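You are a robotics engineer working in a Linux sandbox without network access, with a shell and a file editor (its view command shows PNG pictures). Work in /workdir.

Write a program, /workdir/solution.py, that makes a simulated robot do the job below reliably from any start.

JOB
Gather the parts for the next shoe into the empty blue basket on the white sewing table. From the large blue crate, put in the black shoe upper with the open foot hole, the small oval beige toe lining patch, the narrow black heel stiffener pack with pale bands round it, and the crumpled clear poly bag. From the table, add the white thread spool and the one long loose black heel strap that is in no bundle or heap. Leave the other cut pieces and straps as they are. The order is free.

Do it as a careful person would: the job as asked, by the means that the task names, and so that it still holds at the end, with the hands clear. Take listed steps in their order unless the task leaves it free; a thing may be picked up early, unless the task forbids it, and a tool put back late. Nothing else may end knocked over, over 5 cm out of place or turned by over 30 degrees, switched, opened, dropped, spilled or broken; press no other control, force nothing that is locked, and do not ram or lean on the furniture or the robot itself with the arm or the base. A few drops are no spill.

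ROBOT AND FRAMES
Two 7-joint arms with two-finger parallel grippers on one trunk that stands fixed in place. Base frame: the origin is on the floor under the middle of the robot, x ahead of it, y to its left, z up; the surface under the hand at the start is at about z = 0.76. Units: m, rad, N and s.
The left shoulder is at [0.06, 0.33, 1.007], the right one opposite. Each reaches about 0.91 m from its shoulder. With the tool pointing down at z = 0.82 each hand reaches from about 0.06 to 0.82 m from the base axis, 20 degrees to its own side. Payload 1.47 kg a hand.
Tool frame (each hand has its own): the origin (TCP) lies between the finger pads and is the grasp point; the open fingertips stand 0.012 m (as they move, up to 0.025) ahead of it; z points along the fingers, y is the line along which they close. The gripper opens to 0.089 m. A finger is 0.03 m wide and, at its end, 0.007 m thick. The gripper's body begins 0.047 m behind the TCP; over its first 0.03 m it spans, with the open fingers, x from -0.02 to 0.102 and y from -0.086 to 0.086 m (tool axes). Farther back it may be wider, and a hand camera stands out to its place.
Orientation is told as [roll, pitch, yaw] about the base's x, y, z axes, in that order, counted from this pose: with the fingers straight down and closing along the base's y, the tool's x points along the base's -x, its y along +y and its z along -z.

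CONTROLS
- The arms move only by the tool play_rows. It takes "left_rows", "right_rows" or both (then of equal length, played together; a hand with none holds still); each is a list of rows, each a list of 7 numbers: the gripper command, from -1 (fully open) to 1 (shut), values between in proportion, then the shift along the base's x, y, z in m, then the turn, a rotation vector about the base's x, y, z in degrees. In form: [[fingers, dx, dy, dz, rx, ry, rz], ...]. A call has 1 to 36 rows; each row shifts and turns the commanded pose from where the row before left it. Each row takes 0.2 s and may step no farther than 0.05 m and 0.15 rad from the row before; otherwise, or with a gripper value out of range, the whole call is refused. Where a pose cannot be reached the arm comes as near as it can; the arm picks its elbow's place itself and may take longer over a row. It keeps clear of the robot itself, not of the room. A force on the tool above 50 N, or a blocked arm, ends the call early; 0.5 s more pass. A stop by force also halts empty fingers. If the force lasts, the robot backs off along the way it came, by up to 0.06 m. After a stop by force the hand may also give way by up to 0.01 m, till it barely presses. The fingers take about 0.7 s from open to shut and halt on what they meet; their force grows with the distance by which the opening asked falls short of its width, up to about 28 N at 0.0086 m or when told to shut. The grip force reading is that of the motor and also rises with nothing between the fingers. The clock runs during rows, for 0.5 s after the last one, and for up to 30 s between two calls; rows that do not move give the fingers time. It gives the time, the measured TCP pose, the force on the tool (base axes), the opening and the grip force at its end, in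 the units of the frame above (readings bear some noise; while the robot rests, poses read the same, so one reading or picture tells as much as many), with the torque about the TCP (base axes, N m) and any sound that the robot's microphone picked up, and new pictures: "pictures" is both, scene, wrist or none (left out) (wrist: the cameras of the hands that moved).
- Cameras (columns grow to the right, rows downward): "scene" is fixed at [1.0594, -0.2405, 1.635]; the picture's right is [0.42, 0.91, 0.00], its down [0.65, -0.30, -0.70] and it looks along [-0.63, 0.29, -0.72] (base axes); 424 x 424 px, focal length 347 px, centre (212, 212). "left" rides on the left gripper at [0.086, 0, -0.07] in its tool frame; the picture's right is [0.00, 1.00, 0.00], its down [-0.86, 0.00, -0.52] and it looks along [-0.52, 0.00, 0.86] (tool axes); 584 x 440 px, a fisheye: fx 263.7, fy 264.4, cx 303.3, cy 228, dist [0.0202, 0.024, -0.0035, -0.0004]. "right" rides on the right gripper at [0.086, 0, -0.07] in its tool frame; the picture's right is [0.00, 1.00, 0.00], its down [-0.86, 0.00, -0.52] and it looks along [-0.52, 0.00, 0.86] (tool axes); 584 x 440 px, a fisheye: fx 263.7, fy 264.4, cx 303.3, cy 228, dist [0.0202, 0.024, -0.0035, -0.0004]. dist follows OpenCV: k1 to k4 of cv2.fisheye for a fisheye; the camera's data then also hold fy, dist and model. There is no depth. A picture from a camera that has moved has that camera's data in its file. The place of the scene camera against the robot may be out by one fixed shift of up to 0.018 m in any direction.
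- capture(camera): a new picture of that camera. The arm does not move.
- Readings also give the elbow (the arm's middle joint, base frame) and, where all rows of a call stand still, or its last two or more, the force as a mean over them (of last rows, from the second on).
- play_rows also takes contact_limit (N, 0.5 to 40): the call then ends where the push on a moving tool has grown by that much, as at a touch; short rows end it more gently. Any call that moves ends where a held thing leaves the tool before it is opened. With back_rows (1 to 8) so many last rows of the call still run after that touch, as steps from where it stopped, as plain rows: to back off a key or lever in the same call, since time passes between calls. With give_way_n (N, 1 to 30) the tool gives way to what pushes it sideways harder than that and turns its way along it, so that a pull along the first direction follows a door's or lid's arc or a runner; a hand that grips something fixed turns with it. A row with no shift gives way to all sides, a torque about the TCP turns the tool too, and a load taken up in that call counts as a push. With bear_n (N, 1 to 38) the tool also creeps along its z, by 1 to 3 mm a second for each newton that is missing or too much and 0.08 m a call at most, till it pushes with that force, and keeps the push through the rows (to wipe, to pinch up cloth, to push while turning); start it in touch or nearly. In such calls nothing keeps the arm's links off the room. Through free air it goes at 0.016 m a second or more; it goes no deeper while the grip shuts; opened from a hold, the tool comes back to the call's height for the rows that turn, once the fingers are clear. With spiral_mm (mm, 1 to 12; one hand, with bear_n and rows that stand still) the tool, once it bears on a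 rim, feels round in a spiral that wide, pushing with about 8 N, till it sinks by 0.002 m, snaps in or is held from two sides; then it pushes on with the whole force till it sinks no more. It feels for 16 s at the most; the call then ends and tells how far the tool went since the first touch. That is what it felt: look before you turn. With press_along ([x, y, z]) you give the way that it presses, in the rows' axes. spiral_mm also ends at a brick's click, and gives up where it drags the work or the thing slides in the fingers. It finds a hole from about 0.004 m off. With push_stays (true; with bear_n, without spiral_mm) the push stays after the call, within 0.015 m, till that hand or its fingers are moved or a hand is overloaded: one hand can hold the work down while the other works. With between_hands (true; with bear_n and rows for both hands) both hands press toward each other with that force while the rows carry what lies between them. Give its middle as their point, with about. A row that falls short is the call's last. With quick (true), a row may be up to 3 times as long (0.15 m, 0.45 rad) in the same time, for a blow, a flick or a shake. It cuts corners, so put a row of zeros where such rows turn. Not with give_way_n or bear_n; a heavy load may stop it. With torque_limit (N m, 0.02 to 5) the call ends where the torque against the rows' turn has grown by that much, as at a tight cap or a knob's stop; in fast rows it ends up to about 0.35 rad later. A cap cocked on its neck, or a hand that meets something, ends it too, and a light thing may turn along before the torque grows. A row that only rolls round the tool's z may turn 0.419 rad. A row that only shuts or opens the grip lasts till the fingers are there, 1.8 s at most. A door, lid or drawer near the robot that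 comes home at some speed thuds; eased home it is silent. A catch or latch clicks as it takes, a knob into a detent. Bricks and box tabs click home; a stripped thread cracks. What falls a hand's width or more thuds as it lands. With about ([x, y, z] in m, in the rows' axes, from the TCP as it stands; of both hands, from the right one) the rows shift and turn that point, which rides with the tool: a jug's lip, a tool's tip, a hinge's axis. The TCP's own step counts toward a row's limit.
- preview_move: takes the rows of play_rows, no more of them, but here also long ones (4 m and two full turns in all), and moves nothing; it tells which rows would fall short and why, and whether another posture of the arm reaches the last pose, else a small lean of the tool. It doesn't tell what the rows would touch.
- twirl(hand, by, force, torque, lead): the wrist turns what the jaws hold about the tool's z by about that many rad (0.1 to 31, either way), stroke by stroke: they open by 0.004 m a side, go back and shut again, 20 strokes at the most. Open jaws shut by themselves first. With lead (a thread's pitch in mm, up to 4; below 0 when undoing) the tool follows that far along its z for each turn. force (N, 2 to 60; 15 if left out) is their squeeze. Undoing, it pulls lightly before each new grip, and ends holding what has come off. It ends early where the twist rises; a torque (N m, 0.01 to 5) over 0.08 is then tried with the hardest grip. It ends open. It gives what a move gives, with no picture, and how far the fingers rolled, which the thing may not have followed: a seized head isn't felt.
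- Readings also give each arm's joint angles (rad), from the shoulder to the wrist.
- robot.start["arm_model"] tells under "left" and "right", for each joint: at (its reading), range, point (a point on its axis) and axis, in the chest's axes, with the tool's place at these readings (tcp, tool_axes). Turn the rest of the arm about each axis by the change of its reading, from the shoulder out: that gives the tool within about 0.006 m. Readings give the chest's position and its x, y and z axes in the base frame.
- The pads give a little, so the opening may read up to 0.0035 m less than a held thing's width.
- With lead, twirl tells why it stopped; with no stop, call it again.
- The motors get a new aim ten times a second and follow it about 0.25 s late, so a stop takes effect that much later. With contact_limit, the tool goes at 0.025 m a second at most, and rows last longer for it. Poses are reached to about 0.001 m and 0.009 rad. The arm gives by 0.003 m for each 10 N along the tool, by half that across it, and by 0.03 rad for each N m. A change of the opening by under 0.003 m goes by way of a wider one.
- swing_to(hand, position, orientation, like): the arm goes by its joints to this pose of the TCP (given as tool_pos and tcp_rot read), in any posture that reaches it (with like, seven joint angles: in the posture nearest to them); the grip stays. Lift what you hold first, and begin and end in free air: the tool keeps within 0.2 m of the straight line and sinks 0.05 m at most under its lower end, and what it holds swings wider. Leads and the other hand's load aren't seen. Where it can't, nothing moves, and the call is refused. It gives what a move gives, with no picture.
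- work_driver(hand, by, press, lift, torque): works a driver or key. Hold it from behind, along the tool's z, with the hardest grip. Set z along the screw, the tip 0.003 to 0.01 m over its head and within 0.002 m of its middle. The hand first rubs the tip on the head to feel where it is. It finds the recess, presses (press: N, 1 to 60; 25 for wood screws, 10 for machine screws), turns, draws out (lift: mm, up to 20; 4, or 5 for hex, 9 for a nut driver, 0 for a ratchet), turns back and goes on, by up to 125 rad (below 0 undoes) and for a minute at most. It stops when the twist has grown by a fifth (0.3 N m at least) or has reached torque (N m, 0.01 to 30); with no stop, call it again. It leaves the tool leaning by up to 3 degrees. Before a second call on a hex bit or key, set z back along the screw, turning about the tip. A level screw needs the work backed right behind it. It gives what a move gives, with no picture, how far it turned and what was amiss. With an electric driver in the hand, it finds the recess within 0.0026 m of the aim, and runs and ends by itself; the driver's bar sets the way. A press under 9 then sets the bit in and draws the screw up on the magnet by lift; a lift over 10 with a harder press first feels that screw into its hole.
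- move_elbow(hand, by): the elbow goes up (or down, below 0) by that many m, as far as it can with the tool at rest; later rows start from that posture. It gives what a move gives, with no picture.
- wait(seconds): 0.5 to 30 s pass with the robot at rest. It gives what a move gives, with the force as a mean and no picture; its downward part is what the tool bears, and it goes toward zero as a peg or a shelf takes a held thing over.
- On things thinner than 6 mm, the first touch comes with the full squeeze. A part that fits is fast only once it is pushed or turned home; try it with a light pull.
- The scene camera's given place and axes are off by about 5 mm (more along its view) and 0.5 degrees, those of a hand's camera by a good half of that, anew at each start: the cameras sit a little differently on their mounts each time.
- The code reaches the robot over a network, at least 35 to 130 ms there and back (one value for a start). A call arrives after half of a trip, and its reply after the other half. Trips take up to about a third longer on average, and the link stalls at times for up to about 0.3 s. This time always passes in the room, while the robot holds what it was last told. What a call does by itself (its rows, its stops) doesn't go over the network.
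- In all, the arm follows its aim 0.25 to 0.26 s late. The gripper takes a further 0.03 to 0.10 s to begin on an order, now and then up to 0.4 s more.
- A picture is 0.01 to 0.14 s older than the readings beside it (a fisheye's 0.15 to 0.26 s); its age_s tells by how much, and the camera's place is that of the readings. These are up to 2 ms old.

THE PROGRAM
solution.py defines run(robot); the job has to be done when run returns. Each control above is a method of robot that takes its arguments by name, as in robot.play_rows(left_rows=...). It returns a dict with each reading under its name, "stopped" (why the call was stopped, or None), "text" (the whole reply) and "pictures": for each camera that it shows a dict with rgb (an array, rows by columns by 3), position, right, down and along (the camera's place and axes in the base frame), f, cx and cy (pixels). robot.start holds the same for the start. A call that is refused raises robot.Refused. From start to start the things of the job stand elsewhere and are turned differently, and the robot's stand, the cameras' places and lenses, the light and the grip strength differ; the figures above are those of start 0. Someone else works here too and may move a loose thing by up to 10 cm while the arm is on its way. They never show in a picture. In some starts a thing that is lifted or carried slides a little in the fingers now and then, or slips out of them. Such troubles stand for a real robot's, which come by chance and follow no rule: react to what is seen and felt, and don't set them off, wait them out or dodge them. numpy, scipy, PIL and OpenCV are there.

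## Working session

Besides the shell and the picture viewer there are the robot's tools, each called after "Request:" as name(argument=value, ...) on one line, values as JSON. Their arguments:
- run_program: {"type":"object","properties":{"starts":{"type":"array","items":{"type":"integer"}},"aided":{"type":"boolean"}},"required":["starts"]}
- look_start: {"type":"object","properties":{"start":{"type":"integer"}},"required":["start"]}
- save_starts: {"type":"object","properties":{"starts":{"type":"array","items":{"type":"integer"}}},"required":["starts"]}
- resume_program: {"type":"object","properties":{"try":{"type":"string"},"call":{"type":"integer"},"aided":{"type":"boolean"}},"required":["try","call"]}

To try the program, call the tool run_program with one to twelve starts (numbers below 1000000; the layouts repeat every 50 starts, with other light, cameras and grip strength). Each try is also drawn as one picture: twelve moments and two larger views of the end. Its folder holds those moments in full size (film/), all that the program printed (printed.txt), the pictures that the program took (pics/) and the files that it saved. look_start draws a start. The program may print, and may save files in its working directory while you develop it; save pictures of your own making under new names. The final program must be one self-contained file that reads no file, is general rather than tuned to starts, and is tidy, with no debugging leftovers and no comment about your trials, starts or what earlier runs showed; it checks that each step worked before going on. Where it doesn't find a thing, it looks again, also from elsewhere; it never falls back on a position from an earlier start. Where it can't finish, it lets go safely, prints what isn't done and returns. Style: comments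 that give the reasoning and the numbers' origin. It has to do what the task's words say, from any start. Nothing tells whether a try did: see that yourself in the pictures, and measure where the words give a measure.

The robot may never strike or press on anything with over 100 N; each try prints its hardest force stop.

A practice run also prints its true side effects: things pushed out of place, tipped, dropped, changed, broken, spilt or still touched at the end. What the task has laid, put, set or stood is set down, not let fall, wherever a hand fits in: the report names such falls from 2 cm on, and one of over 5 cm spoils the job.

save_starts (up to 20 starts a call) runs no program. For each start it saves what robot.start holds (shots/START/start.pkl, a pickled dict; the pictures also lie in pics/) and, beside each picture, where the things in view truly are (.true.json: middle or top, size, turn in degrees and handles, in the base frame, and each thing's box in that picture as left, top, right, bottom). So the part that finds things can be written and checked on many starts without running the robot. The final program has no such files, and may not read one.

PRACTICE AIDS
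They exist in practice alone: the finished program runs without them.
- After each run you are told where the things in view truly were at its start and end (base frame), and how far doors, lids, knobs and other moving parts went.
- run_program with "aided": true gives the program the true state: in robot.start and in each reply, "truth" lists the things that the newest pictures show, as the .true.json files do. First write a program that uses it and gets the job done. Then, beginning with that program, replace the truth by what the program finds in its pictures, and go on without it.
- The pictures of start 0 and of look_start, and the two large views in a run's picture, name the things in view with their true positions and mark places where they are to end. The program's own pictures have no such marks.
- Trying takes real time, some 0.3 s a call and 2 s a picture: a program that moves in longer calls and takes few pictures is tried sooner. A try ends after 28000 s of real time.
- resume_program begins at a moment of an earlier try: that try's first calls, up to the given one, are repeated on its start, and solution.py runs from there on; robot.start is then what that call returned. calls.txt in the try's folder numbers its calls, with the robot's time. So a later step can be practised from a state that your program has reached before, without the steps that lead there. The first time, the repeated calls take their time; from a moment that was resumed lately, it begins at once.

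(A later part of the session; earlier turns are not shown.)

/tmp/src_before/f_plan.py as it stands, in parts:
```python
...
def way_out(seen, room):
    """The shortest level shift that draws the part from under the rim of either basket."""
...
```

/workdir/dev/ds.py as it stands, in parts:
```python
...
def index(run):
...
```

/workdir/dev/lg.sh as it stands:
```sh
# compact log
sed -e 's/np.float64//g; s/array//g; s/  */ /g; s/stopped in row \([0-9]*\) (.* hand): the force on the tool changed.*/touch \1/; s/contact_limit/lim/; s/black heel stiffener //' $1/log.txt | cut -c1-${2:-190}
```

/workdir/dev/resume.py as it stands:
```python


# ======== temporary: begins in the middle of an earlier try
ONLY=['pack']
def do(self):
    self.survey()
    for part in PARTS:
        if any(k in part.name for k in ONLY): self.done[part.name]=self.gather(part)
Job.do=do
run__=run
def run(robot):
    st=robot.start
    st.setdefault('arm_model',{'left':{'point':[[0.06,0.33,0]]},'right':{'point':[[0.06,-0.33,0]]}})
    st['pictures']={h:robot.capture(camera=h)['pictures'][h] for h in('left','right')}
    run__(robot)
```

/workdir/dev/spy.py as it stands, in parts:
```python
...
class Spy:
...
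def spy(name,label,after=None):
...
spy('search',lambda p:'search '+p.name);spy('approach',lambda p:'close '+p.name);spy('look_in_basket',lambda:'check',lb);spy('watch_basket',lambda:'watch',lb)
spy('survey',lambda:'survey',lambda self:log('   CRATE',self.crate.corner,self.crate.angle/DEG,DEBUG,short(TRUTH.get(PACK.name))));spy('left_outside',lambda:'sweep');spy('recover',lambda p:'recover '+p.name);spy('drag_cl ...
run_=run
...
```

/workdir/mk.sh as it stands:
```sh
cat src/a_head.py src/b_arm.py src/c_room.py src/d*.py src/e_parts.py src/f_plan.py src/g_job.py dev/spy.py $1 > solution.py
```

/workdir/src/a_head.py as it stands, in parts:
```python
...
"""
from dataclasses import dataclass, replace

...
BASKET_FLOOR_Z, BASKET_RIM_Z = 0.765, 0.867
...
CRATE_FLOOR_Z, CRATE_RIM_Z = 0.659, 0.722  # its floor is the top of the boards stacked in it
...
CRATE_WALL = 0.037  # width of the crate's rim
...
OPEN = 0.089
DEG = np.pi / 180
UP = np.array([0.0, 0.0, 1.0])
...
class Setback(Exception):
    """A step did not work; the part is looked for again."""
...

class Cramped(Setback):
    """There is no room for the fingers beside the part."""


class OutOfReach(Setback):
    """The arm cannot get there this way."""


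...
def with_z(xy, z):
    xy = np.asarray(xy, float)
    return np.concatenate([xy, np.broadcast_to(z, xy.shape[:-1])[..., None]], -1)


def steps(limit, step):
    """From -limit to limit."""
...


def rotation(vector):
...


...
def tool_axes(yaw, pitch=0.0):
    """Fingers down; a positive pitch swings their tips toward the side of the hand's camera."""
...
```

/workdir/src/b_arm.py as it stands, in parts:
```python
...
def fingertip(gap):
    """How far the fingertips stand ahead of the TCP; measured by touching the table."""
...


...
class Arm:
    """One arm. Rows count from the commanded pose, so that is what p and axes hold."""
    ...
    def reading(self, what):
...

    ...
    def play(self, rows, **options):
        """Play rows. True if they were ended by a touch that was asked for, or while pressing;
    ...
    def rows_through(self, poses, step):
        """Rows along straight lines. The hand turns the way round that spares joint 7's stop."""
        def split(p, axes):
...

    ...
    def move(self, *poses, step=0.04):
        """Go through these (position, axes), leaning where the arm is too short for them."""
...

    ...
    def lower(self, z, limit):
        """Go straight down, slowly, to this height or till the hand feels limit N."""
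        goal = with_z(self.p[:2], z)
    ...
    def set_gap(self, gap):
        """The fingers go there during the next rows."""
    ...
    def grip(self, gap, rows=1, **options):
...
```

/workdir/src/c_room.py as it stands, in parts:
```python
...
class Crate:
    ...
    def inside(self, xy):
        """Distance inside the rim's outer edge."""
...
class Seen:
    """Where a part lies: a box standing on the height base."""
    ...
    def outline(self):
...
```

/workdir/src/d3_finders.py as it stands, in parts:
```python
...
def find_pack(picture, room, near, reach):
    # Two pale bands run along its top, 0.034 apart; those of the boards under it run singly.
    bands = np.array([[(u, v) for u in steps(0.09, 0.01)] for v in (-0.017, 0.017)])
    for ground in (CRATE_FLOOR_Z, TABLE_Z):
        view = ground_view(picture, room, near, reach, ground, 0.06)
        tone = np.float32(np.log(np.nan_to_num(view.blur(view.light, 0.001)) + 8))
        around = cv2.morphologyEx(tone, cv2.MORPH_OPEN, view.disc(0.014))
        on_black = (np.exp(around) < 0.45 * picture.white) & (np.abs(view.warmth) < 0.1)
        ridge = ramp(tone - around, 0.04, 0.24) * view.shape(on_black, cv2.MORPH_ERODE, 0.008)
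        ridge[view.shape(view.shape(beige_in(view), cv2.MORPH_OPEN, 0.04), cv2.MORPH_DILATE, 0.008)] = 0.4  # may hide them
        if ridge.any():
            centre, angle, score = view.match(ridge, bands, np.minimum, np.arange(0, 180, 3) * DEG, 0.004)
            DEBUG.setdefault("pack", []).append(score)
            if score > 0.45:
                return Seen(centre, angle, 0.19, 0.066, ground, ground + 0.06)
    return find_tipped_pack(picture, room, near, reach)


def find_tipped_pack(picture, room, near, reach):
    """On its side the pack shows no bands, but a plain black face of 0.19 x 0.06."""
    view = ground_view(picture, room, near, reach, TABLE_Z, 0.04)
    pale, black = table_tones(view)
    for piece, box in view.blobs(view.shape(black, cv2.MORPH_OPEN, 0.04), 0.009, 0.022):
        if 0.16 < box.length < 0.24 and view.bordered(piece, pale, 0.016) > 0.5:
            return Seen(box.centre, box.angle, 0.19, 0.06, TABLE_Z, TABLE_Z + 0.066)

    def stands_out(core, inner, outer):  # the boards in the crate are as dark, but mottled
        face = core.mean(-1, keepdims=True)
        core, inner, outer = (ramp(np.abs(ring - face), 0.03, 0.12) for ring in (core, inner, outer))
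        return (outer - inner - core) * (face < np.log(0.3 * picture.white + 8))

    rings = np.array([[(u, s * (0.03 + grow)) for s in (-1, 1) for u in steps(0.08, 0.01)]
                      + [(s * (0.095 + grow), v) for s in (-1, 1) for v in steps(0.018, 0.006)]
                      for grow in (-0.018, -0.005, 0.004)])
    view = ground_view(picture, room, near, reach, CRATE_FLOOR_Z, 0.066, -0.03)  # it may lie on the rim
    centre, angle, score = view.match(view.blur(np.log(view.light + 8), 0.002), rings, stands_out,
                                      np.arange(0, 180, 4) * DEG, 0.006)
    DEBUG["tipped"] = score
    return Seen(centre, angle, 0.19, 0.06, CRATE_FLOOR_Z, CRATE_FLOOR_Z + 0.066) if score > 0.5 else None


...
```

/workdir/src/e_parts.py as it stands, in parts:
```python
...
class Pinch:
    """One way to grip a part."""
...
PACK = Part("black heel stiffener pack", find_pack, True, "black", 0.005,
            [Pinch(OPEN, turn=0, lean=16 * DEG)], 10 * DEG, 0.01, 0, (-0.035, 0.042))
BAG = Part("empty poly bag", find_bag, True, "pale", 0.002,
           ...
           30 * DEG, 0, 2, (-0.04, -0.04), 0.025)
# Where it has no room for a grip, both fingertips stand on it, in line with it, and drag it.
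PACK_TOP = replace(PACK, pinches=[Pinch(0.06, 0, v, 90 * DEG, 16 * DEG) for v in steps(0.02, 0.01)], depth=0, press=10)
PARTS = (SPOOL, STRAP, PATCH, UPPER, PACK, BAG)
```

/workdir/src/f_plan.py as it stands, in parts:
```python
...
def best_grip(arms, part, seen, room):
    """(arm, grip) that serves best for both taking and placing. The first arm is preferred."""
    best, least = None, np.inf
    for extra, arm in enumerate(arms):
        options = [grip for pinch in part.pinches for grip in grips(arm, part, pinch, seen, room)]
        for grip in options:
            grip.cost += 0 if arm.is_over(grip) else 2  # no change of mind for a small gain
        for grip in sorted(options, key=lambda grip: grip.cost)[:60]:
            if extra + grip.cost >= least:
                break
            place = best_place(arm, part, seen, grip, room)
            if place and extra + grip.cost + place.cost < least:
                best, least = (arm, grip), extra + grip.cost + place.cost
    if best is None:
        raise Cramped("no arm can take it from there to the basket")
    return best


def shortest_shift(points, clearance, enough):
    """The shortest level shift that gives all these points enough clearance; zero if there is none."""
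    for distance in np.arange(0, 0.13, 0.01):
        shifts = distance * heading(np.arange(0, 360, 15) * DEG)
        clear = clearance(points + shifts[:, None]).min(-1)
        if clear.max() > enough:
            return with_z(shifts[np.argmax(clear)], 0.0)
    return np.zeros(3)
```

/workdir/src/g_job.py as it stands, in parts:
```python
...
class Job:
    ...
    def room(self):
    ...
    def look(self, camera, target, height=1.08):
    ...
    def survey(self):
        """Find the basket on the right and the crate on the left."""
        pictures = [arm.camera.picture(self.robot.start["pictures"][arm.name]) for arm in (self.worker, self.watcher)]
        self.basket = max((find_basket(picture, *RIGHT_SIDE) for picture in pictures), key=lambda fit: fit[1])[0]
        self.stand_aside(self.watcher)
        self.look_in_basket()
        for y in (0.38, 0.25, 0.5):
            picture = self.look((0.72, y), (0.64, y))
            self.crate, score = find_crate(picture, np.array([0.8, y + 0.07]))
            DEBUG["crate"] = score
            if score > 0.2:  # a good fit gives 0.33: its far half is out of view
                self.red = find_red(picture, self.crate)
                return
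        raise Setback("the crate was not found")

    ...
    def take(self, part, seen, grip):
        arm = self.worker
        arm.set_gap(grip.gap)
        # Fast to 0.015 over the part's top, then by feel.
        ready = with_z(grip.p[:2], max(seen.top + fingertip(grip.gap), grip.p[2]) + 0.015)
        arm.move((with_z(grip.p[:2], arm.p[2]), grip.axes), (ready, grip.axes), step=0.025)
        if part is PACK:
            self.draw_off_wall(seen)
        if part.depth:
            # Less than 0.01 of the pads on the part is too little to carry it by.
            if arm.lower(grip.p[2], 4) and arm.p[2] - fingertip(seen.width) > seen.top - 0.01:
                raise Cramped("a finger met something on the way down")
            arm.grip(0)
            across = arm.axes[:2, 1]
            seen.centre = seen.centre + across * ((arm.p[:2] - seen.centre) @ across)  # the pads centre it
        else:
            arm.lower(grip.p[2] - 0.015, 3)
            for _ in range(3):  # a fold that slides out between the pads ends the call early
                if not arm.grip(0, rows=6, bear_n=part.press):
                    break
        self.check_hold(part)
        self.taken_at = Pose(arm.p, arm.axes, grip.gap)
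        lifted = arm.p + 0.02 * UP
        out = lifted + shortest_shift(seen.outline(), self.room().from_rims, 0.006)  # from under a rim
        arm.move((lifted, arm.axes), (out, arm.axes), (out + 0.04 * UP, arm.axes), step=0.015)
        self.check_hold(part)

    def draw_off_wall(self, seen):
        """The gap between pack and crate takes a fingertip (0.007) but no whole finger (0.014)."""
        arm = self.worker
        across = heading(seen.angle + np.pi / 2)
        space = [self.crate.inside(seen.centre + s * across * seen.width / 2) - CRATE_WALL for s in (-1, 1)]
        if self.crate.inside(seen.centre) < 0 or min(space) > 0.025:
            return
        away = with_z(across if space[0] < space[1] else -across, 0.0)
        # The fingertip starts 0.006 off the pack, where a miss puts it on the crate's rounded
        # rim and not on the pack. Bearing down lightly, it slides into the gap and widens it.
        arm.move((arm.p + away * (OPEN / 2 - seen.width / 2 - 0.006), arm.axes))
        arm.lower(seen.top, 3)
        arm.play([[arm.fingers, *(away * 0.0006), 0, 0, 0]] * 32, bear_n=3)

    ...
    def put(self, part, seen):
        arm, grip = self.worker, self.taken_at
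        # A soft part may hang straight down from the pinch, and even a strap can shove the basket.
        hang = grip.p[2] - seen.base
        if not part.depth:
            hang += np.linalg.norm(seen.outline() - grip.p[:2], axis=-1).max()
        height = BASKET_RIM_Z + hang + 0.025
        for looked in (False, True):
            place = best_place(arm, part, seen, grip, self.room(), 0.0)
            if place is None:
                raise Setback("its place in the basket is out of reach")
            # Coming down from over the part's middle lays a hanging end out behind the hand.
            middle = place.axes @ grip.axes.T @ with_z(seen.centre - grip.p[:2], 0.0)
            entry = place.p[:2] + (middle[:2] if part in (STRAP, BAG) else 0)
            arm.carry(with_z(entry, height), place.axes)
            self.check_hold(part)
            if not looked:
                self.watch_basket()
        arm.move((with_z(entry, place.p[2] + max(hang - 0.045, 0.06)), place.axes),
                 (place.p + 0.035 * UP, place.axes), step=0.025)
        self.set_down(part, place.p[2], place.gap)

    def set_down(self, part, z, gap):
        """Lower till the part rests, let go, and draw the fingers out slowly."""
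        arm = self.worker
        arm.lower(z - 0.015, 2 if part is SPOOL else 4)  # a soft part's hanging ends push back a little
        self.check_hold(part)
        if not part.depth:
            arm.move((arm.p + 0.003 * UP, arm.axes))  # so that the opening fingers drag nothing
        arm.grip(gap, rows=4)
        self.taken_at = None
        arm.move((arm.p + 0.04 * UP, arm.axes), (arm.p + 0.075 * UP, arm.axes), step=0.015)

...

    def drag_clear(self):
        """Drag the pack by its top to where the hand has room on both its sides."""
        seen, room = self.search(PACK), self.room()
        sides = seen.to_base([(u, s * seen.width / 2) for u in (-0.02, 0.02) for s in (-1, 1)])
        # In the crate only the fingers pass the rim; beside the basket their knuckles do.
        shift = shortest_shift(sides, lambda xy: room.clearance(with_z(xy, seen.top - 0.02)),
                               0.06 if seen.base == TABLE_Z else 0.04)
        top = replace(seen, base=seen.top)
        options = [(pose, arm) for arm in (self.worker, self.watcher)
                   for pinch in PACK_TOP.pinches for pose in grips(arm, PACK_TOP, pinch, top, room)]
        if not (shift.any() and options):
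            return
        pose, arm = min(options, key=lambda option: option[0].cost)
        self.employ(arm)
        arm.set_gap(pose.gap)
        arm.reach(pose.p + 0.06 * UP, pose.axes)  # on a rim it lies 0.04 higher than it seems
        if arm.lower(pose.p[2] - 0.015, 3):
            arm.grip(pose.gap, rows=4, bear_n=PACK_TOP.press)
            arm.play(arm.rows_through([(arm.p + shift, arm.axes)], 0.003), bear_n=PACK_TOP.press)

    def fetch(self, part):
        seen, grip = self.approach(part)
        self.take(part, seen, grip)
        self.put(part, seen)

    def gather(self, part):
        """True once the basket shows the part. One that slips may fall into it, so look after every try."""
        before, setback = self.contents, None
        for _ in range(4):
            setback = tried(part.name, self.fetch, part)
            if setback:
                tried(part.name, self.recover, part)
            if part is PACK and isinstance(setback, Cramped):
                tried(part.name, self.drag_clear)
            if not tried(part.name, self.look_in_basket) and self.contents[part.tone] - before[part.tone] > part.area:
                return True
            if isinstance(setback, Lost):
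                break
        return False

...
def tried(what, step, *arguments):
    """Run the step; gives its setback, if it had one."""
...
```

```bash
cd /workdir && cat > dev/exp3.py <<'EOF'


def run(robot):
    robot=Spy(robot);st=robot.start
    st.setdefault('arm_model',{'left':{'point':[[0.06,0.33,0]]},'right':{'point':[[0.06,-0.33,0]]}})
    arm=Arm(robot,'left')
    def where():
        arm.set_gap(OPEN);arm.move((with_z(arm.p[:2],0.8),arm.axes),(np.array([0.64,0.36,0.83]),tool_axes(np.pi)));arm.look();t=TRUTH[PACK.name];return np.array(t['centre'][:2]),t['yaw'],t['tilt']
    def to_wall():
        c=where()[0];arm.set_gap(0);ax=tool_axes(np.pi)
        arm.move((with_z(c+(0,0.07),0.8),ax),(with_z(c+(0,0.06),0.705),ax))
        arm.play(arm.rows_through([(with_z((c[0],0.37),0.705),ax)],0.004),contact_limit=7)
        arm.move((arm.p+(0,0.01,0),ax));c=where();print('at wall',c);return c[0]
    def top(force,gap,yaw,v,step=0.003):
        c=to_wall();ax=tool_axes(yaw);arm.set_gap(gap)
        arm.move((with_z(c+(0,v),0.8),ax),(with_z(c+(0,v),0.755),ax));arm.lower(0.73,3)
        arm.grip(gap,rows=4,bear_n=force)
        arm.play(arm.rows_through([(arm.p+(0,0.03,0),ax)],step),bear_n=force);print('  ',arm.p,arm.reading('force'),arm.reply['stopped'])
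        print('TOP',force,gap,v,where())
    def wedge(force,roll=0,pitch=0,off=0.006):
        c=to_wall();ax=rotation([roll*DEG,0,0])@tool_axes(np.pi,pitch*DEG);arm.set_gap(OPEN)
        tip=with_z(c+(0,-0.033-off),0.735);p=tip-ax@(0,OPEN/2*np.sign(-ax[1,1]),fingertip(OPEN))
        arm.move((p+0.04*UP,ax),(p,ax));arm.lower(p[2]-0.02,3);z=arm.p[2]
        arm.play([[arm.fingers,0,0.0006,0,0,0,0]]*32,bear_n=force,press_along=[0,0,-1]);print('  ',z-p[2]+0.735,arm.p-p+tip,arm.reading('force'),arm.reply['stopped'])
        print('WEDGE',force,roll,pitch,where())
    for f,a in [(top,(12,0,np.pi,-0.02)),(top,(20,0,np.pi,-0.02)),(wedge,(3,)),(wedge,(9,)),(wedge,(5,-12)),(wedge,(5,0,15))]:
        tried('x',f,*a)
EOF
sh mk.sh dev/exp3.py
```

```text
(no output)
```

Request:
resume_program(try="020_start58", call=121, aided=true)

```text
start 58: the program ran to its end; ended at 394 s after 74 calls; force stops 0; side effects: board pack was dropped, not set down; black heel stiffener pack was let fall 23 cm into its place; picture: runs/021_start58/film.png
truly, at the start (base frame, m): shoe upper middle [0.536, 0.554, 0.674]; blue basket middle [0.363, 0.086, 0.813], turned -12.0 degrees; toe lining patch middle [0.648, 0.344, 0.719]; black heel stiffener pack middle [0.679, 0.347, 0.689], turned -90.0 degrees; empty poly bag middle [0.78, 0.43, 0.676]; white thread spool middle [0.693, 0.126, 0.786], turned -2.0 degrees; long loose heel strap middle [0.616, 0.096, 0.761]; eye guard middle [0.673, -0.262, 0.988], turned to 0.0 degrees (shut 0.0, open 80.0); needle bar middle [0.722, -0.262, 1.016], slid to 0.0 (shut 0.0, open 0.032); thread tension knob middle [0.651, -0.328, 1.062], turned to 0.0 degrees (shut -60.0, open 60.0); pre-tension knob middle [0.654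, -0.327, 1.115], turned to 0.0 degrees (shut -60.0, open 60.0); pink-lined heel strap middle [0.732, 0.031, 0.778]; presser bar middle [0.738, -0.254, 0.994], slid to -0.0 (shut 0.0, open 0.013); pink-lined heel strap middle [0.732, 0.049, 0.773]; banded heel strap middle [0.72, -0.043, 0.773]; pink-lined heel strap middle [0.735, 0.047, 0.776]
truly, at the end (base frame, m): shoe upper middle [0.373, 0.044, 0.78]; blue basket middle [0.363, 0.086, 0.813], turned -12.0 degrees; toe lining patch middle [0.353, 0.033, 0.772]; black heel stiffener pack middle [0.64, 0.371, 0.689], turned -90.0 degrees; empty poly bag middle [0.769, 0.447, 0.677]; white thread spool middle [0.47, 0.108, 0.79], turned 155.0 degrees; cut quarter piece middle [0.715, 0.58, 0.66]; black insole board pack middle [0.626, 0.55, 0.617], turned -90.0 degrees; cut quarter piece middle [0.71, 0.59, 0.662]; cut quarter piece middle [0.675, 0.6, 0.661]; strap snippet middle [0.679, 0.061, 0.761]; cut quarter piece middle [0.69, 0.64, 0.664]; strap snippet middle [0.656, 0.036, 0.761]; pink-lined heel strap middle [0.732, 0.049, 0.773]; pink-lined heel strap middle [0.735, 0.047, 0.776]; cut quarter piece middle [0.71, 0.65, 0.661]
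truly, parts that move: eye guard turns from 0 (shut) to 80 (open) degrees: 0 at the start, 0 to 0 on the way, 0 at the end; needle bar slides from 0 (shut) to 32 (open) mm: 0 at the start, 0 to 0 on the way, 0 at the end; thread tension knob turns from -60 (shut) to 60 (open) degrees: 0 at the start, 0 to 0 on the way, 0 at the end; pre-tension knob turns from -60 (shut) to 60 (open) degrees: 0 at the start, 0 to 0 on the way, 0 at the end; presser bar slides from 0 (shut) to 13 (open) mm: -0 at the start, -0 to -0 on the way, -0 at the end; presser lifter turns from 0 (shut) to 60 (open) degrees: -0 at the start, -0 to -0 on the way, -0 at the end
at wall (array([0.64, 0.35]), -90.0, 0)
   [0.6424 0.354  0.7427] [-1.9, -6.6, 12.3] None
TOP 12 0 -0.02 (array([0.64, 0.35]), -90.0, 0)
at wall (array([0.642, 0.35 ]), -90.0, 0)
   [0.6461 0.3562 0.7426] [-0.3, -3.2, 19.1] None
TOP 20 0 -0.02 (array([0.643, 0.364]), -91.0, 0)
at wall (array([0.643, 0.361]), -91.0, 0)
   0.715 [0.6427 0.34   0.6881] [-0.4, -1.6, 1.7] None
WEDGE 3 0 0 (array([0.643, 0.375]), -90.0, 0)
at wall (array([0.642, 0.353]), -90.0, 0)
   0.715 [0.6415 0.3322 0.6757] [0.1, -1.7, 1.0] None
WEDGE 9 0 0 (array([0.642, 0.368]), -90.0, 0)
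at wall (array([0.641, 0.35 ]), -90.0, 0)
   0.715 [0.6396 0.3314 0.6912] [-0.6, -2.3, 1.9] None
WEDGE 5 -12 0 (array([0.641, 0.37 ]), -90.0, 0)
at wall (array([0.641, 0.353]), -90.0, 0)
   0.715 [0.6419 0.3351 0.6853] [-0.3, -1.7, 0.0] None
WEDGE 5 0 15 (array([0.64 , 0.371]), -90.0, 0)
```

```bash
cd /workdir && sed -i 's/contact_limit=7)/contact_limit=20)/; s/for f,a in \[.*\]:/for f,a in [(wedge,(9,)),(wedge,(3,)),(wedge,(9,-12)),(wedge,(9,0,15)),(wedge,(15,)),(wedge,(9,12)),(wedge,(9,0,0,0.003))]:/' dev/exp3.py && sed -i 's/with_z((c\[0\],0.37),0.705)/with_z((c[0],0.36),0.705)/' dev/exp3.py && sh mk.sh dev/exp3.py
```

```text
(no output)
```

Request:
resume_program(try="020_start58", call=121, aided=true)

```text
start 58: the program ran to its end; ended at 434 s after 84 calls; force stops 0; side effects: board pack was dropped, not set down; black heel stiffener pack was let fall 23 cm into its place; picture: runs/022_start58/film.png
truly, at the start (base frame, m): shoe upper middle [0.536, 0.554, 0.674]; blue basket middle [0.363, 0.086, 0.813], turned -12.0 degrees; toe lining patch middle [0.648, 0.344, 0.719]; black heel stiffener pack middle [0.679, 0.347, 0.689], turned -90.0 degrees; empty poly bag middle [0.78, 0.43, 0.676]; white thread spool middle [0.693, 0.126, 0.786], turned -2.0 degrees; long loose heel strap middle [0.616, 0.096, 0.761]; eye guard middle [0.673, -0.262, 0.988], turned to 0.0 degrees (shut 0.0, open 80.0); needle bar middle [0.722, -0.262, 1.016], slid to 0.0 (shut 0.0, open 0.032); thread tension knob middle [0.651, -0.328, 1.062], turned to 0.0 degrees (shut -60.0, open 60.0); pre-tension knob middle [0.654, -0.327, 1.115], turned to 0.0 degrees (shut -60.0, open 60.0); pink-lined heel strap middle [0.732, 0.031, 0.778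]; presser bar middle [0.738, -0.254, 0.994], slid to -0.0 (shut 0.0, open 0.013); pink-lined heel strap middle [0.732, 0.049, 0.773]; banded heel strap middle [0.72, -0.043, 0.773]; pink-lined heel strap middle [0.735, 0.047, 0.776]
truly, at the end (base frame, m): shoe upper middle [0.373, 0.044, 0.78]; blue basket middle [0.363, 0.086, 0.813], turned -12.0 degrees; toe lining patch middle [0.353, 0.033, 0.772]; black heel stiffener pack middle [0.644, 0.372, 0.689], turned -90.0 degrees; empty poly bag middle [0.762, 0.458, 0.678]; white thread spool middle [0.47, 0.108, 0.79], turned 155.0 degrees; black insole board pack middle [0.626, 0.55, 0.617], turned -90.0 degrees; cut quarter piece middle [0.715, 0.58, 0.66]; cut quarter piece middle [0.71, 0.59, 0.662]; cut quarter piece middle [0.675, 0.6, 0.661]; cut quarter piece middle [0.69, 0.64, 0.664]; cut quarter piece middle [0.71, 0.65, 0.661]; pink-lined heel strap middle [0.732, 0.049, 0.773]; pink-lined heel strap middle [0.735, 0.047, 0.776]; rubber band middle [0.773, 0.054, 0.77]; cut quarter piece middle [0.68, 0.67, 0.66]
truly, parts that move: eye guard turns from 0 (shut) to 80 (open) degrees: 0 at the start, 0 to 0 on the way, 0 at the end; needle bar slides from 0 (shut) to 32 (open) mm: 0 at the start, 0 to 0 on the way, 0 at the end; thread tension knob turns from -60 (shut) to 60 (open) degrees: 0 at the start, 0 to 0 on the way, 0 at the end; pre-tension knob turns from -60 (shut) to 60 (open) degrees: 0 at the start, 0 to 0 on the way, 0 at the end; presser bar slides from 0 (shut) to 13 (open) mm: -0 at the start, -0 to -0 on the way, -0 at the end; presser lifter turns from 0 (shut) to 60 (open) degrees: -0 at the start, -0 to -0 on the way, -0 at the end
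at wall (array([0.64, 0.35]), -90.0, 0)
   0.715 [0.641  0.3282 0.6916] [0.5, -2.6, 0.9] None
WEDGE 9 0 0 (array([0.64 , 0.363]), -90.0, 0)
at wall (array([0.641, 0.355]), -90.0, 0)
   0.715 [0.6407 0.3344 0.6952] [-0.2, -1.1, 0.3] None
WEDGE 3 0 0 (array([0.64 , 0.369]), -90.0, 0)
at wall (array([0.639, 0.374]), -90.0, 0)
   0.715 [0.6407 0.3509 0.6719] [-2.3, -4.2, 7.9] None
WEDGE 9 -12 0 (array([0.639, 0.394]), -90.0, 0)
at wall (array([0.641, 0.355]), -90.0, 0)
   0.715 [0.6426 0.3316 0.6711] [-2.8, -4.5, 7.8] None
WEDGE 9 0 15 (array([0.64 , 0.368]), -90.0, 0)
at wall (array([0.641, 0.374]), -90.0, 0)
   0.715 [0.6449 0.348  0.6593] [-0.7, -6.8, 15.1] None
WEDGE 15 0 0 (array([0.642, 0.389]), -91.0, 0)
at wall (array([0.643, 0.374]), -91.0, 0)
   0.715 [0.6449 0.3536 0.6569] [-1.5, -2.1, 9.6] None
WEDGE 9 12 0 (array([0.643, 0.39 ]), -90.0, 0)
at wall (array([0.643, 0.355]), -90.0, 0)
   0.715 [0.6447 0.3354 0.6656] [-1.4, -3.8, 7.2] None
WEDGE 9 0 0 (array([0.644, 0.372]), -90.0, 0)
```

```bash
cd /workdir && sh dev/lg.sh runs/022_start58 150 | sed -n '1,8p;25,32p' | sed 's/ q \[.*\]//'
```

```text
1 259.3 play l 6 [0.6408 0.357 0.8323] [ 0. 0. 180.] F [-0.2, 0.2, -0.3] gap 0.0883 0.1 
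2 260.0 play l 1 {'pictures': 'wrist'} [0.6406 0.3568 0.8317] [ 0. -0. 180.] F [-0.2, 0.8, 0.6] gap 0.0883 0.1 
3 261.9 play l 5 [0.6389 0.4046 0.708 ] [ -0. 0. -180.] F [-0.5, 0.2, -0.2] gap 0.0001 15.7 
4 264.9 play l 12 {'lim': 20} [0.6419 0.3848 0.7088] [ -1. 0. -179.] F [0.5, 2.2, 0.5] gap 0.0001 16.4 touch 12
5 265.8 play l 1 [0.642 0.3932 0.7087] [ 0. 0. 180.] F [-0.4, -0.2, 0.0] gap 0.0001 15.8 
6 267.4 play l 5 [0.6414 0.3581 0.8302] [ -0. -0. 180.] F [0.2, 0.1, -0.1] gap 0.0887 0.0 
7 268.1 play l 1 {'pictures': 'wrist'} [0.6417 0.3582 0.83 ] [ -0. -0. 180.] F [0.2, 0.4, 0.1] gap 0.0887 0.1 
8 270.3 play l 3 [0.6438 0.3553 0.748 ] [ -0. -0. 180.] F [-0.3, 0.5, 0.1] gap 0.0887 0.0 
25 308.1 play l 2 [0.6391 0.3593 0.8295] [ 0. -0. 180.] F [-0.6, -0.1, -0.8] gap 0.0888 0.0 
26 309.6 play l 1 {'pictures': 'wrist'} [0.639 0.3593 0.8302] [ 0. 0. 180.] F [0.2, 0.1, -0.7] gap 0.0888 0.1 
27 311.8 play l 6 [0.6408 0.4302 0.7047] [ -0. -0. 180.] F [-0.8, -0.3, -0.2] gap 0.0 14.6 
28 316.0 play l 18 {'lim': 20} [0.64 0.3849 0.7076] [ -1. 0. -179.] F [0.1, 4.2, 0.6] gap 0.0 14.5 touch 18
29 316.9 play l 1 [0.6407 0.3945 0.7084] [ 0. 0. -180.] F [0.1, 0.4, -0.9] gap 0.0 14.3 
30 318.5 play l 5 [0.6396 0.3593 0.8313] [ 0. 0. 180.] F [0.8, -0.1, 0.4] gap 0.0891 0.1 
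31 319.2 play l 1 {'pictures': 'wrist'} [0.6403 0.3591 0.8309] [ 0. 0. 180.] F [0.0, -0.3, 0.2] gap 0.0891 0.1 
32 321.5 play l 3 [0.6402 0.3771 0.7421] [ 12. 0. 180.] F [0.1, -0.3, -0.1] gap 0.0891 0.1 
```

```bash
cd /workdir && python3 - <<'EOF'
def sub(f,a,b):
    s=open(f).read(); assert s.count(a)==1,(f,a,s.count(a)); open(f,'w').write(s.replace(a,b))
def cut(f,a,b):
    s=open(f).read(); i=s.index(a); j=s.index(b,i); open(f,'w').write(s[:i]+s[j:])
cut('src/a_head.py','class Cramped','class OutOfReach')
sub('src/a_head.py','import dataclass, replace','import dataclass')
cut('src/e_parts.py','# Where it has no room','PARTS = (')
sub('src/e_parts.py','[Pinch(OPEN, turn=0, lean=16 * DEG)], 10','[Pinch(OPEN, u, turn=0, lean=16 * DEG, cost=100 * abs(u)) for u in steps(0.05, 0.025)],\n            10')
f='src/f_plan.py'
sub(f,'raise Cramped(','raise Setback(')
s=open(f).read();a=s.index('def shortest_shift(')
open(f,'w').write(s[:a]+open('/tmp/src_before/f_plan.py').read().split('    return best\n\n\n')[1])
f='src/g_job.py'
sub(f,'raise Cramped(','raise Setback(')
sub(f,'shortest_shift(seen.outline(), self.room().from_rims, 0.006)  # from under a rim','way_out(seen, self.room())')
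cut(f,'    def drag_clear','    def fetch(')
cut(f,'            if part is PACK and isinstance','            if not tried(part.name, self.look_in_basket)')
sub(f,'if self.crate.inside(seen.centre) < 0 or min(space) > 0.025:','if seen.top > CRATE_RIM_Z + 0.01 or min(space) > 0.025:')
sub(f,'Bearing down lightly, it slides','Bearing down, it slides')
sub(f,'* 32, bear_n=3)','* 32, bear_n=8)')
sub(f,'''        self.set_down(part, place.p[2], place.gap)

    def set_down(self, part, z, gap):''','''        self.set_down(part, place.gap)

    def set_down(self, part, gap):''')
sub(f,'arm.lower(z - 0.015, 2 if','arm.lower(BASKET_FLOOR_Z, 2 if')
f='src/d3_finders.py'
sub(f,'''                return Seen(centre, angle, 0.19, 0.066, ground, ground + 0.06)
''','''                return pack_at(room, Seen(centre, angle, 0.19, 0.066, ground, ground + 0.06))
''')
sub(f,'''    return Seen(centre, angle, 0.19, 0.06, CRATE_FLOOR_Z, CRATE_FLOOR_Z + 0.066) if score > 0.5 else None
''','''    return pack_at(room, Seen(centre, angle, 0.19, 0.06, CRATE_FLOOR_Z, CRATE_FLOOR_Z + 0.066)) if score > 0.5 else None


def pack_at(room, seen):
    """With one end on the crate's rim, the pack's middle lies higher by half the rim's height."""
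    if seen.base == CRATE_FLOOR_Z and room.crate.inside(seen.outline()).min() < CRATE_WALL - 0.015:
        seen.top += (CRATE_RIM_Z - CRATE_FLOOR_Z) / 2
    return seen
''')
sub('dev/spy.py',";spy('drag_clear',lambda:'drag')",'')
EOF
tail -12 src/f_plan.py; sh mk.sh dev/resume.py
```

```text
def way_out(seen, room):
    """The shortest level shift that draws the part from under the rim of either basket."""
    for distance in np.arange(0, 0.13, 0.01):
        shifts = distance * heading(np.arange(0, 360, 15) * DEG)
        clear = room.from_rims(seen.outline() + shifts[:, None]).min(-1)
        if clear.max() > 0.006:
            return with_z(shifts[np.argmax(clear)], 0.0)
    return np.zeros(3)
```

Request:
resume_program(try="019_start58", call=108, aided=true)

```text
start 58: the program ran to its end; ended at 353 s after 65 calls; force stops 0; side effects: none; picture: runs/023_start58/film.png
truly, at the start (base frame, m): shoe upper middle [0.536, 0.554, 0.674]; blue basket middle [0.363, 0.086, 0.813], turned -12.0 degrees; toe lining patch middle [0.648, 0.344, 0.719]; black heel stiffener pack middle [0.679, 0.347, 0.689], turned -90.0 degrees; empty poly bag middle [0.78, 0.43, 0.676]; white thread spool middle [0.693, 0.126, 0.786], turned -2.0 degrees; long loose heel strap middle [0.616, 0.096, 0.761]; eye guard middle [0.673, -0.262, 0.988], turned to 0.0 degrees (shut 0.0, open 80.0); needle bar middle [0.722, -0.262, 1.016], slid to 0.0 (shut 0.0, open 0.032); thread tension knob middle [0.651, -0.328, 1.062], turned to 0.0 degrees (shut -60.0, open 60.0); pre-tension knob middle [0.654, -0.327, 1.115], turned to 0.0 degrees (shut -60.0, open 60.0); pink-lined heel strap middle [0.732, 0.031, 0.778]; presser bar middle [0.738, -0.254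, 0.994], slid to -0.0 (shut 0.0, open 0.013); pink-lined heel strap middle [0.732, 0.049, 0.773]; banded heel strap middle [0.72, -0.043, 0.773]; pink-lined heel strap middle [0.735, 0.047, 0.776]
truly, at the end (base frame, m): shoe upper middle [0.373, 0.04, 0.776]; blue basket middle [0.363, 0.086, 0.813], turned -12.0 degrees; toe lining patch middle [0.353, 0.031, 0.771]; black heel stiffener pack middle [0.335, 0.125, 0.795], turned -101.0 degrees; empty poly bag middle [0.769, 0.447, 0.677]; white thread spool middle [0.47, 0.108, 0.79], turned 155.0 degrees; pre-tension knob middle [0.654, -0.327, 1.115], turned to 0.0 degrees (shut -60.0, open 60.0); presser lifter middle [0.633, -0.358, 1.034], turned to -0.0 degrees (shut 0.0, open 60.0); thread tension knob middle [0.651, -0.328, 1.062], turned to 0.0 degrees (shut -60.0, open 60.0); eye guard middle [0.673, -0.262, 0.988], turned to 0.0 degrees (shut 0.0, open 80.0)
truly, parts that move: eye guard turns from 0 (shut) to 80 (open) degrees: 0 at the start, 0 to 0 on the way, 0 at the end; needle bar slides from 0 (shut) to 32 (open) mm: 0 at the start, 0 to 0 on the way, 0 at the end; thread tension knob turns from -60 (shut) to 60 (open) degrees: 0 at the start, 0 to 0 on the way, 0 at the end; pre-tension knob turns from -60 (shut) to 60 (open) degrees: 0 at the start, 0 to 0 on the way, 0 at the end; presser bar slides from 0 (shut) to 13 (open) mm: -0 at the start, -0 to -0 on the way, -0 at the end; presser lifter turns from 0 (shut) to 60 (open) degrees: -0 at the start, -0 to -0 on the way, -0 at the end
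black heel stiffener pack: a finger met something on the way down
black heel stiffener pack: a finger met something on the way down
Not seen in the basket: white thread spool, long loose heel strap, toe lining patch, shoe upper, empty poly bag
wall 181
```

Request:
resume_program(try="019_start66", call=108, aided=true)

```text
start 66: the program ran to its end; ended at 300 s after 35 calls; force stops 0; side effects: black heel stiffener pack was let fall 3 cm into its place; picture: runs/024_start66/film.png
truly, at the start (base frame, m): shoe upper middle [0.536, 0.453, 0.674]; blue basket middle [0.331, -0.112, 0.813], turned 80.0 degrees; toe lining patch middle [0.648, 0.244, 0.719]; black heel stiffener pack middle [0.679, 0.247, 0.689], turned -90.0 degrees; empty poly bag middle [0.78, 0.33, 0.676]; white thread spool middle [0.571, -0.013, 0.789], turned 157.0 degrees; long loose heel strap middle [0.615, -0.003, 0.761]; eye guard middle [0.673, -0.363, 0.988], turned to 0.0 degrees (shut 0.0, open 80.0); pre-tension knob middle [0.654, -0.427, 1.115], turned to 0.0 degrees (shut -60.0, open 60.0)
truly, at the end (base frame, m): shoe upper middle [0.378, -0.099, 0.777]; blue basket middle [0.331, -0.112, 0.813], turned 80.0 degrees; toe lining patch middle [0.383, -0.135, 0.769]; black heel stiffener pack middle [0.3, -0.099, 0.798], turned 170.0 degrees; empty poly bag middle [0.771, 0.345, 0.677]; white thread spool middle [0.47, -0.08, 0.893], turned -174.0 degrees; long loose heel strap middle [0.396, -0.067, 0.767]; pre-tension knob middle [0.654, -0.427, 1.115], turned to 0.0 degrees (shut -60.0, open 60.0); presser lifter middle [0.633, -0.458, 1.034], turned to -0.0 degrees (shut 0.0, open 60.0); thread tension knob middle [0.651, -0.428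, 1.062], turned to 0.0 degrees (shut -60.0, open 60.0); eye guard middle [0.673, -0.363, 0.988], turned to 0.0 degrees (shut 0.0, open 80.0)
truly, parts that move: eye guard turns from 0 (shut) to 80 (open) degrees: 0 at the start, 0 to 0 on the way, 0 at the end; pre-tension knob turns from -60 (shut) to 60 (open) degrees: 0 at the start, 0 to 0 on the way, 0 at the end; presser lifter turns from 0 (shut) to 60 (open) degrees: -0 at the start, -0 to -0 on the way, -0 at the end; thread tension knob turns from -60 (shut) to 60 (open) degrees: 0 at the start, 0 to 0 on the way, 0 at the end; stitch length dial turns from -60 (shut) to 60 (open) degrees: 0 at the start, 0 to 0 on the way, 0 at the end; green sew key slides from 0 (shut) to 2 (open) mm: -0 at the start, -0 to -0 on the way, -0 at the end; presser roller turns from 0 (shut) to 360 (open) degrees: 0 at the start, 0 to 0 on the way, 0 at the end
Not seen in the basket: white thread spool, long loose heel strap, toe lining patch, shoe upper, empty poly bag
wall 128
```

Request:
resume_program(try="019_start56", call=92, aided=true)

```text
start 56: the program ran to its end; ended at 268 s after 28 calls; force stops 0; side effects: none; picture: runs/025_start56/film.png
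truly, at the start (base frame, m): shoe upper middle [0.536, 0.453, 0.674]; blue basket middle [0.363, -0.028, 0.813], turned 80.0 degrees; toe lining patch middle [0.648, 0.244, 0.719]; black heel stiffener pack middle [0.679, 0.247, 0.689], turned -90.0 degrees; empty poly bag middle [0.78, 0.33, 0.676]; white thread spool middle [0.588, -0.035, 0.786], turned 12.0 degrees; long loose heel strap middle [0.616, -0.004, 0.761]; eye guard middle [0.673, -0.363, 0.988], turned to 0.0 degrees (shut 0.0, open 80.0); needle bar middle [0.722, -0.362, 1.016], slid to 0.0 (shut 0.0, open 0.032); pre-tension knob middle [0.654, -0.427, 1.115], turned to 0.0 degrees (shut -60.0, open 60.0); thread tension knob middle [0.651, -0.428, 1.062], turned to 0.0 degrees (shut -60.0, open 60.0); pink-lined heel strap middle [0.732, -0.069, 0.778]; presser bar middle [0.738, -0.354, 0.994], slid to -0.0 (shut 0.0, open 0.013); pink-lined heel strap middle [0.732, -0.051, 0.773]; pink-lined heel strap middle [0.735, -0.053, 0.776]; pink-lined heel strap middle [0.735, -0.066, 0.773]
truly, at the end (base frame, m): shoe upper middle [0.414, -0.023, 0.794]; blue basket middle [0.363, -0.029, 0.813], turned 80.0 degrees; toe lining patch middle [0.401, -0.042, 0.77]; black heel stiffener pack middle [0.337, 0.017, 0.794], turned -9.0 degrees; empty poly bag middle [0.769, 0.346, 0.677]; long loose heel strap middle [0.415, 0.018, 0.767]; pre-tension knob middle [0.654, -0.427, 1.115], turned to 0.0 degrees (shut -60.0, open 60.0); thread tension knob middle [0.651, -0.428, 1.062], turned to 0.0 degrees (shut -60.0, open 60.0); presser lifter middle [0.633, -0.458, 1.034], turned to -0.0 degrees (shut 0.0, open 60.0); stitch length dial middle [0.66, -0.57, 1.112], turned to 0.0 degrees (shut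 -60.0, open 60.0); eye guard middle [0.673, -0.363, 0.988], turned to 0.0 degrees (shut 0.0, open 80.0); strap snippet middle [0.646, -0.128, 0.761]
truly, parts that move: eye guard turns from 0 (shut) to 80 (open) degrees: 0 at the start, 0 to 0 on the way, 0 at the end; needle bar slides from 0 (shut) to 32 (open) mm: 0 at the start, 0 to 0 on the way, 0 at the end; pre-tension knob turns from -60 (shut) to 60 (open) degrees: 0 at the start, 0 to 0 on the way, 0 at the end; thread tension knob turns from -60 (shut) to 60 (open) degrees: 0 at the start, 0 to 0 on the way, 0 at the end; presser bar slides from 0 (shut) to 13 (open) mm: -0 at the start, -0 to -0 on the way, -0 at the end; presser lifter turns from 0 (shut) to 60 (open) degrees: -0 at the start, -0 to -0 on the way, -0 at the end; stitch length dial turns from -60 (shut) to 60 (open) degrees: 0 at the start, 0 to 0 on the way, 0 at the end
Not seen in the basket: white thread spool, long loose heel strap, toe lining patch, shoe upper, empty poly bag
wall 106
```

```bash
cd /workdir && sh dev/lg.sh runs/024_start66 210 | sed 's/ q \[.*\]//' | sed -n '13,52p'; echo; sh dev/lg.sh runs/023_start58 | sed 's/ q \[.*\]//' | grep -A2 "lim': 3"; python3 - <<'EOF'
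import json
last=None
for l in open('/workdir/runs/024_start66/truth.jsonl'):
    d=json.loads(l)
    for t in d['truth'] or []:
        if 'spool' in t['name']: print(d['label'],t['centre'],t.get('tilt'))
EOF
```

```text
== search search pack
8 250.3 swin l 0 [0.6536 0.3588 1.0003] [ 0. 10. -179.] F [0.4, -0.4, 1.0] gap 0.0888 0.1 
9 251.1 play l 1 [0.6537 0.3584 0.9961] [ 0. 10. -179.] F [0.7, -0.6, 1.3] gap 0.0888 0.1 
10 251.8 play l 1 {'pictures': 'wrist'} [0.6536 0.3585 0.9958] [ 0. 10. -179.] F [0.3, 0.2, 0.1] gap 0.0888 0.0 
 FIND pack (([0.4952, 0.2854]), 75, 0.19, 0.06, 0.659, False) {'pack': [0.158, 0.08], 'tipped': 0.593} true {'centre': [0.512, 0.281, 0.725], 'yaw': 90.0, 'tilt': 90}
11 257.3 swin l 0 [0.4947 0.285 0.9995] [ 0. 0. -106.] F [0.6, 0.5, 0.1] gap 0.0888 0.1 
12 258.6 play l 4 [0.4953 0.2853 0.8669] [ 0. -0. -106.] F [-1.3, -0.3, 0.6] gap 0.0888 0.0 
13 259.4 play l 1 {'pictures': 'wrist'} [0.4951 0.285 0.867 ] [ 0. -0. -106.] F [0.0, 0.8, 0.1] gap 0.0888 0.1 
 FIND pack None {'pack': [0.083, 0.0], 'tipped': 0.483} true {'centre': [0.512, 0.281, 0.725], 'yaw': 90.0, 'tilt': 90}
== search search pack
14 261.9 play l 4 [0.495 0.2853 1. ] [ 0. -0. -106.] F [0.7, 0.6, -0.1] gap 0.0888 0.1 
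15 264.3 swin l 0 [0.6535 0.3587 0.9999] [ 0. 10. -179.] F [0.3, 0.5, 0.2] gap 0.0888 0.1 
16 265.1 play l 1 [0.6534 0.3587 0.9958] [ 0. 10. -179.] F [0.5, -0.1, -0.2] gap 0.0888 0.1 
17 265.8 play l 1 {'pictures': 'wrist'} [0.6534 0.3587 0.9959] [ 0. 10. -179.] F [0.2, 0.4, -0.8] gap 0.0888 0.1 
 FIND pack (([0.4965, 0.2867]), 77, 0.19, 0.06, 0.659, False) {'pack': [0.152, 0.095], 'tipped': 0.598} true {'centre': [0.512, 0.281, 0.725], 'yaw': 90.0, 'tilt': 90}
18 270.6 swin l 0 [0.4959 0.2871 1. ] [ 0. 0. -103.] F [-0.2, -0.1, -0.3] gap 0.0888 0.1 
19 272.0 play l 4 [0.4956 0.2875 0.8655] [ -0. -0. -103.] F [-0.2, -0.1, 0.1] gap 0.0888 0.0 
20 272.7 play l 1 {'pictures': 'wrist'} [0.4957 0.2876 0.8658] [ 0. 0. -103.] F [-0.3, -0.4, -0.2] gap 0.0888 0.0 
 FIND pack (([0.5111, 0.3007]), 90, 0.19, 0.06, 0.659, False) {'pack': [0.075, 0.0], 'tipped': 0.505} true {'centre': [0.512, 0.281, 0.725], 'yaw': 90.0, 'tilt': 90}
21 276.1 play l 7 [0.5103 0.3008 0.7544] [ -0. 0. -90.] F [0.0, -0.8, 0.6] gap 0.0888 0.2 
22 278.2 play l 8 {'lim': 4} [0.511 0.3005 0.7153] [ -0. 0. -90.] F [0.7, -0.7, 0.2] gap 0.0888 0.0 
23 279.9 play l 1 [0.5116 0.3004 0.7165] [ 0. -0. -90.] F [1.9, 1.9, 1.8] gap 0.0665 25.1 
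24 281.8 play l 5 [0.5102 0.3004 0.7747] [ 0. 0. -90.] F [-0.1, 1.0, -2.5] gap 0.0665 24.2 
25 286.2 play l 16 [ 0.305 -0.0754 0.9478] [ 0. -0. -100.] F [0.7, -0.1, -3.7] gap 0.0605 25.2 
== watch_basket watch
26 287.0 play r 1 {'pictures': 'wrist'} [ 0.3081 -0.427 1.2221] [ -0. -25. 85.] F [0.3, 1.1, -0.2] gap 0.089 0.0 
 BASKET [ 0.3329 -0.1142] 80.3 {'watch': 0.49} true {'centre': [0.331, -0.112, 0.813], 'yaw': 80.0, 'tilt': 0} {'black': 0.0125, 'beige': 0.0022, 'pale': 0.0021}
27 288.8 play l 4 [ 0.3057 -0.0754 0.8551] [ 0. -0. -100.] F [-0.1, -0.4, -3.9] gap 0.0605 25.1 
28 291.1 play l 19 {'lim': 4} [ 0.3053 -0.0736 0.8231] [ 0. 0. -100.] F [-0.2, 0.0, -3.4] gap 0.0605 25.0 touch 9
29 292.7 play l 4 [ 0.3054 -0.0741 0.823 ] [ 0. 0. -100.] F [0.5, 0.2, -0.6] gap 0.0743 0.0 
30 294.4 play l 6 [ 0.3047 -0.0744 0.8979] [ 0. -0. -100.] F [-0.3, -0.4, -0.5] gap 0.0743 0.0 
== look_in_basket check
31 295.6 play l 3 [ 0.3051 -0.0742 1.0009] [ 0. 0. -100.] F [0.3, 0.4, 0.4] gap 0.0884 0.0 
32 299.1 swin l 0 [ 0.3095 -0.0761 1.0335] [ -0. 22. 121.] F [-0.4, 0.5, -0.6] gap 0.0884 0.0 
33 299.8 play l 1 {'pictures': 'wrist'} [ 0.3096 -0.0761 1.0334] [ -0. 22. 122.] F [0.1, -0.6, -0.5] gap 0.0884 0.1 
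 BASKET [ 0.3327 -0.114 ] 80.5 {'basket': 0.62} true {'centre': [0.331, -0.112, 0.813], 'yaw': 80.0, 'tilt': 0} {'black': 0.0279, 'beige': 0.0021, 'pale': 0.0011}

16 263.4 play l 6 {'lim': 3} [0.6421 0.3509 0.7352] [ 0. -0. 178.] F [-1.0, 1.2, 0.2] gap 0.0884 0.0 touch 5
17 270.4 play l 32 {'bear_n': 8} [0.6435 0.3651 0.7297] [ 1. 0. 178.] F [0.3, -4.8, 9.2] gap 0.0896 1.6 
18 271.5 play l 5 {'lim': 4} [0.6434 0.3659 0.7301] [ 1. 0. 178.] F [-0.6, 1.7, 1.7] gap 0.0883 1.0 touch 3
--
33 294.0 play l 6 {'lim': 3} [0.6408 0.3512 0.7321] [ 0. 0. 179.] F [0.2, 0.9, 0.5] gap 0.0879 0.0 touch 5
34 300.9 play l 32 {'bear_n': 8} [0.6416 0.3639 0.7297] [ 1. 0. 178.] F [-0.9, -4.9, 8.2] gap 0.0894 0.9 
35 302.0 play l 5 {'lim': 4} [0.6413 0.3646 0.7301] [ 1. 0. 178.] F [-0.5, 0.4, 1.7] gap 0.0886 0.6 touch 2
--
50 326.4 play l 6 {'lim': 3} [0.6418 0.352 0.7324] [ 0. 0. 178.] F [-0.4, 1.0, 1.3] gap 0.0883 0.0 touch 6
51 333.4 play l 32 {'bear_n': 8} [0.6417 0.3699 0.7057] [ 0. 0. 178.] F [0.3, -1.7, 0.6] gap 0.0889 1.1 
52 334.2 play l 1 {'lim': 4} [0.6405 0.3713 0.7081] [ -0. 0. 178.] F [0.7, -0.6, 0.1] gap 0.0881 0.1 
start [0.47, -0.08, 0.893] 4
start [0.47, -0.08, 0.893] 4
check [0.47, -0.08, 0.893] 4
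survey [0.47, -0.08, 0.893] 4
search black heel stiffener pack [0.47, -0.08, 0.893] 4
close black heel stiffener pack [0.47, -0.08, 0.893] 4
search black heel stiffener pack [0.47, -0.08, 0.893] 4
close black heel stiffener pack [0.47, -0.08, 0.893] 4
watch [0.47, -0.08, 0.893] 4
check [0.47, -0.08, 0.893] 4
```

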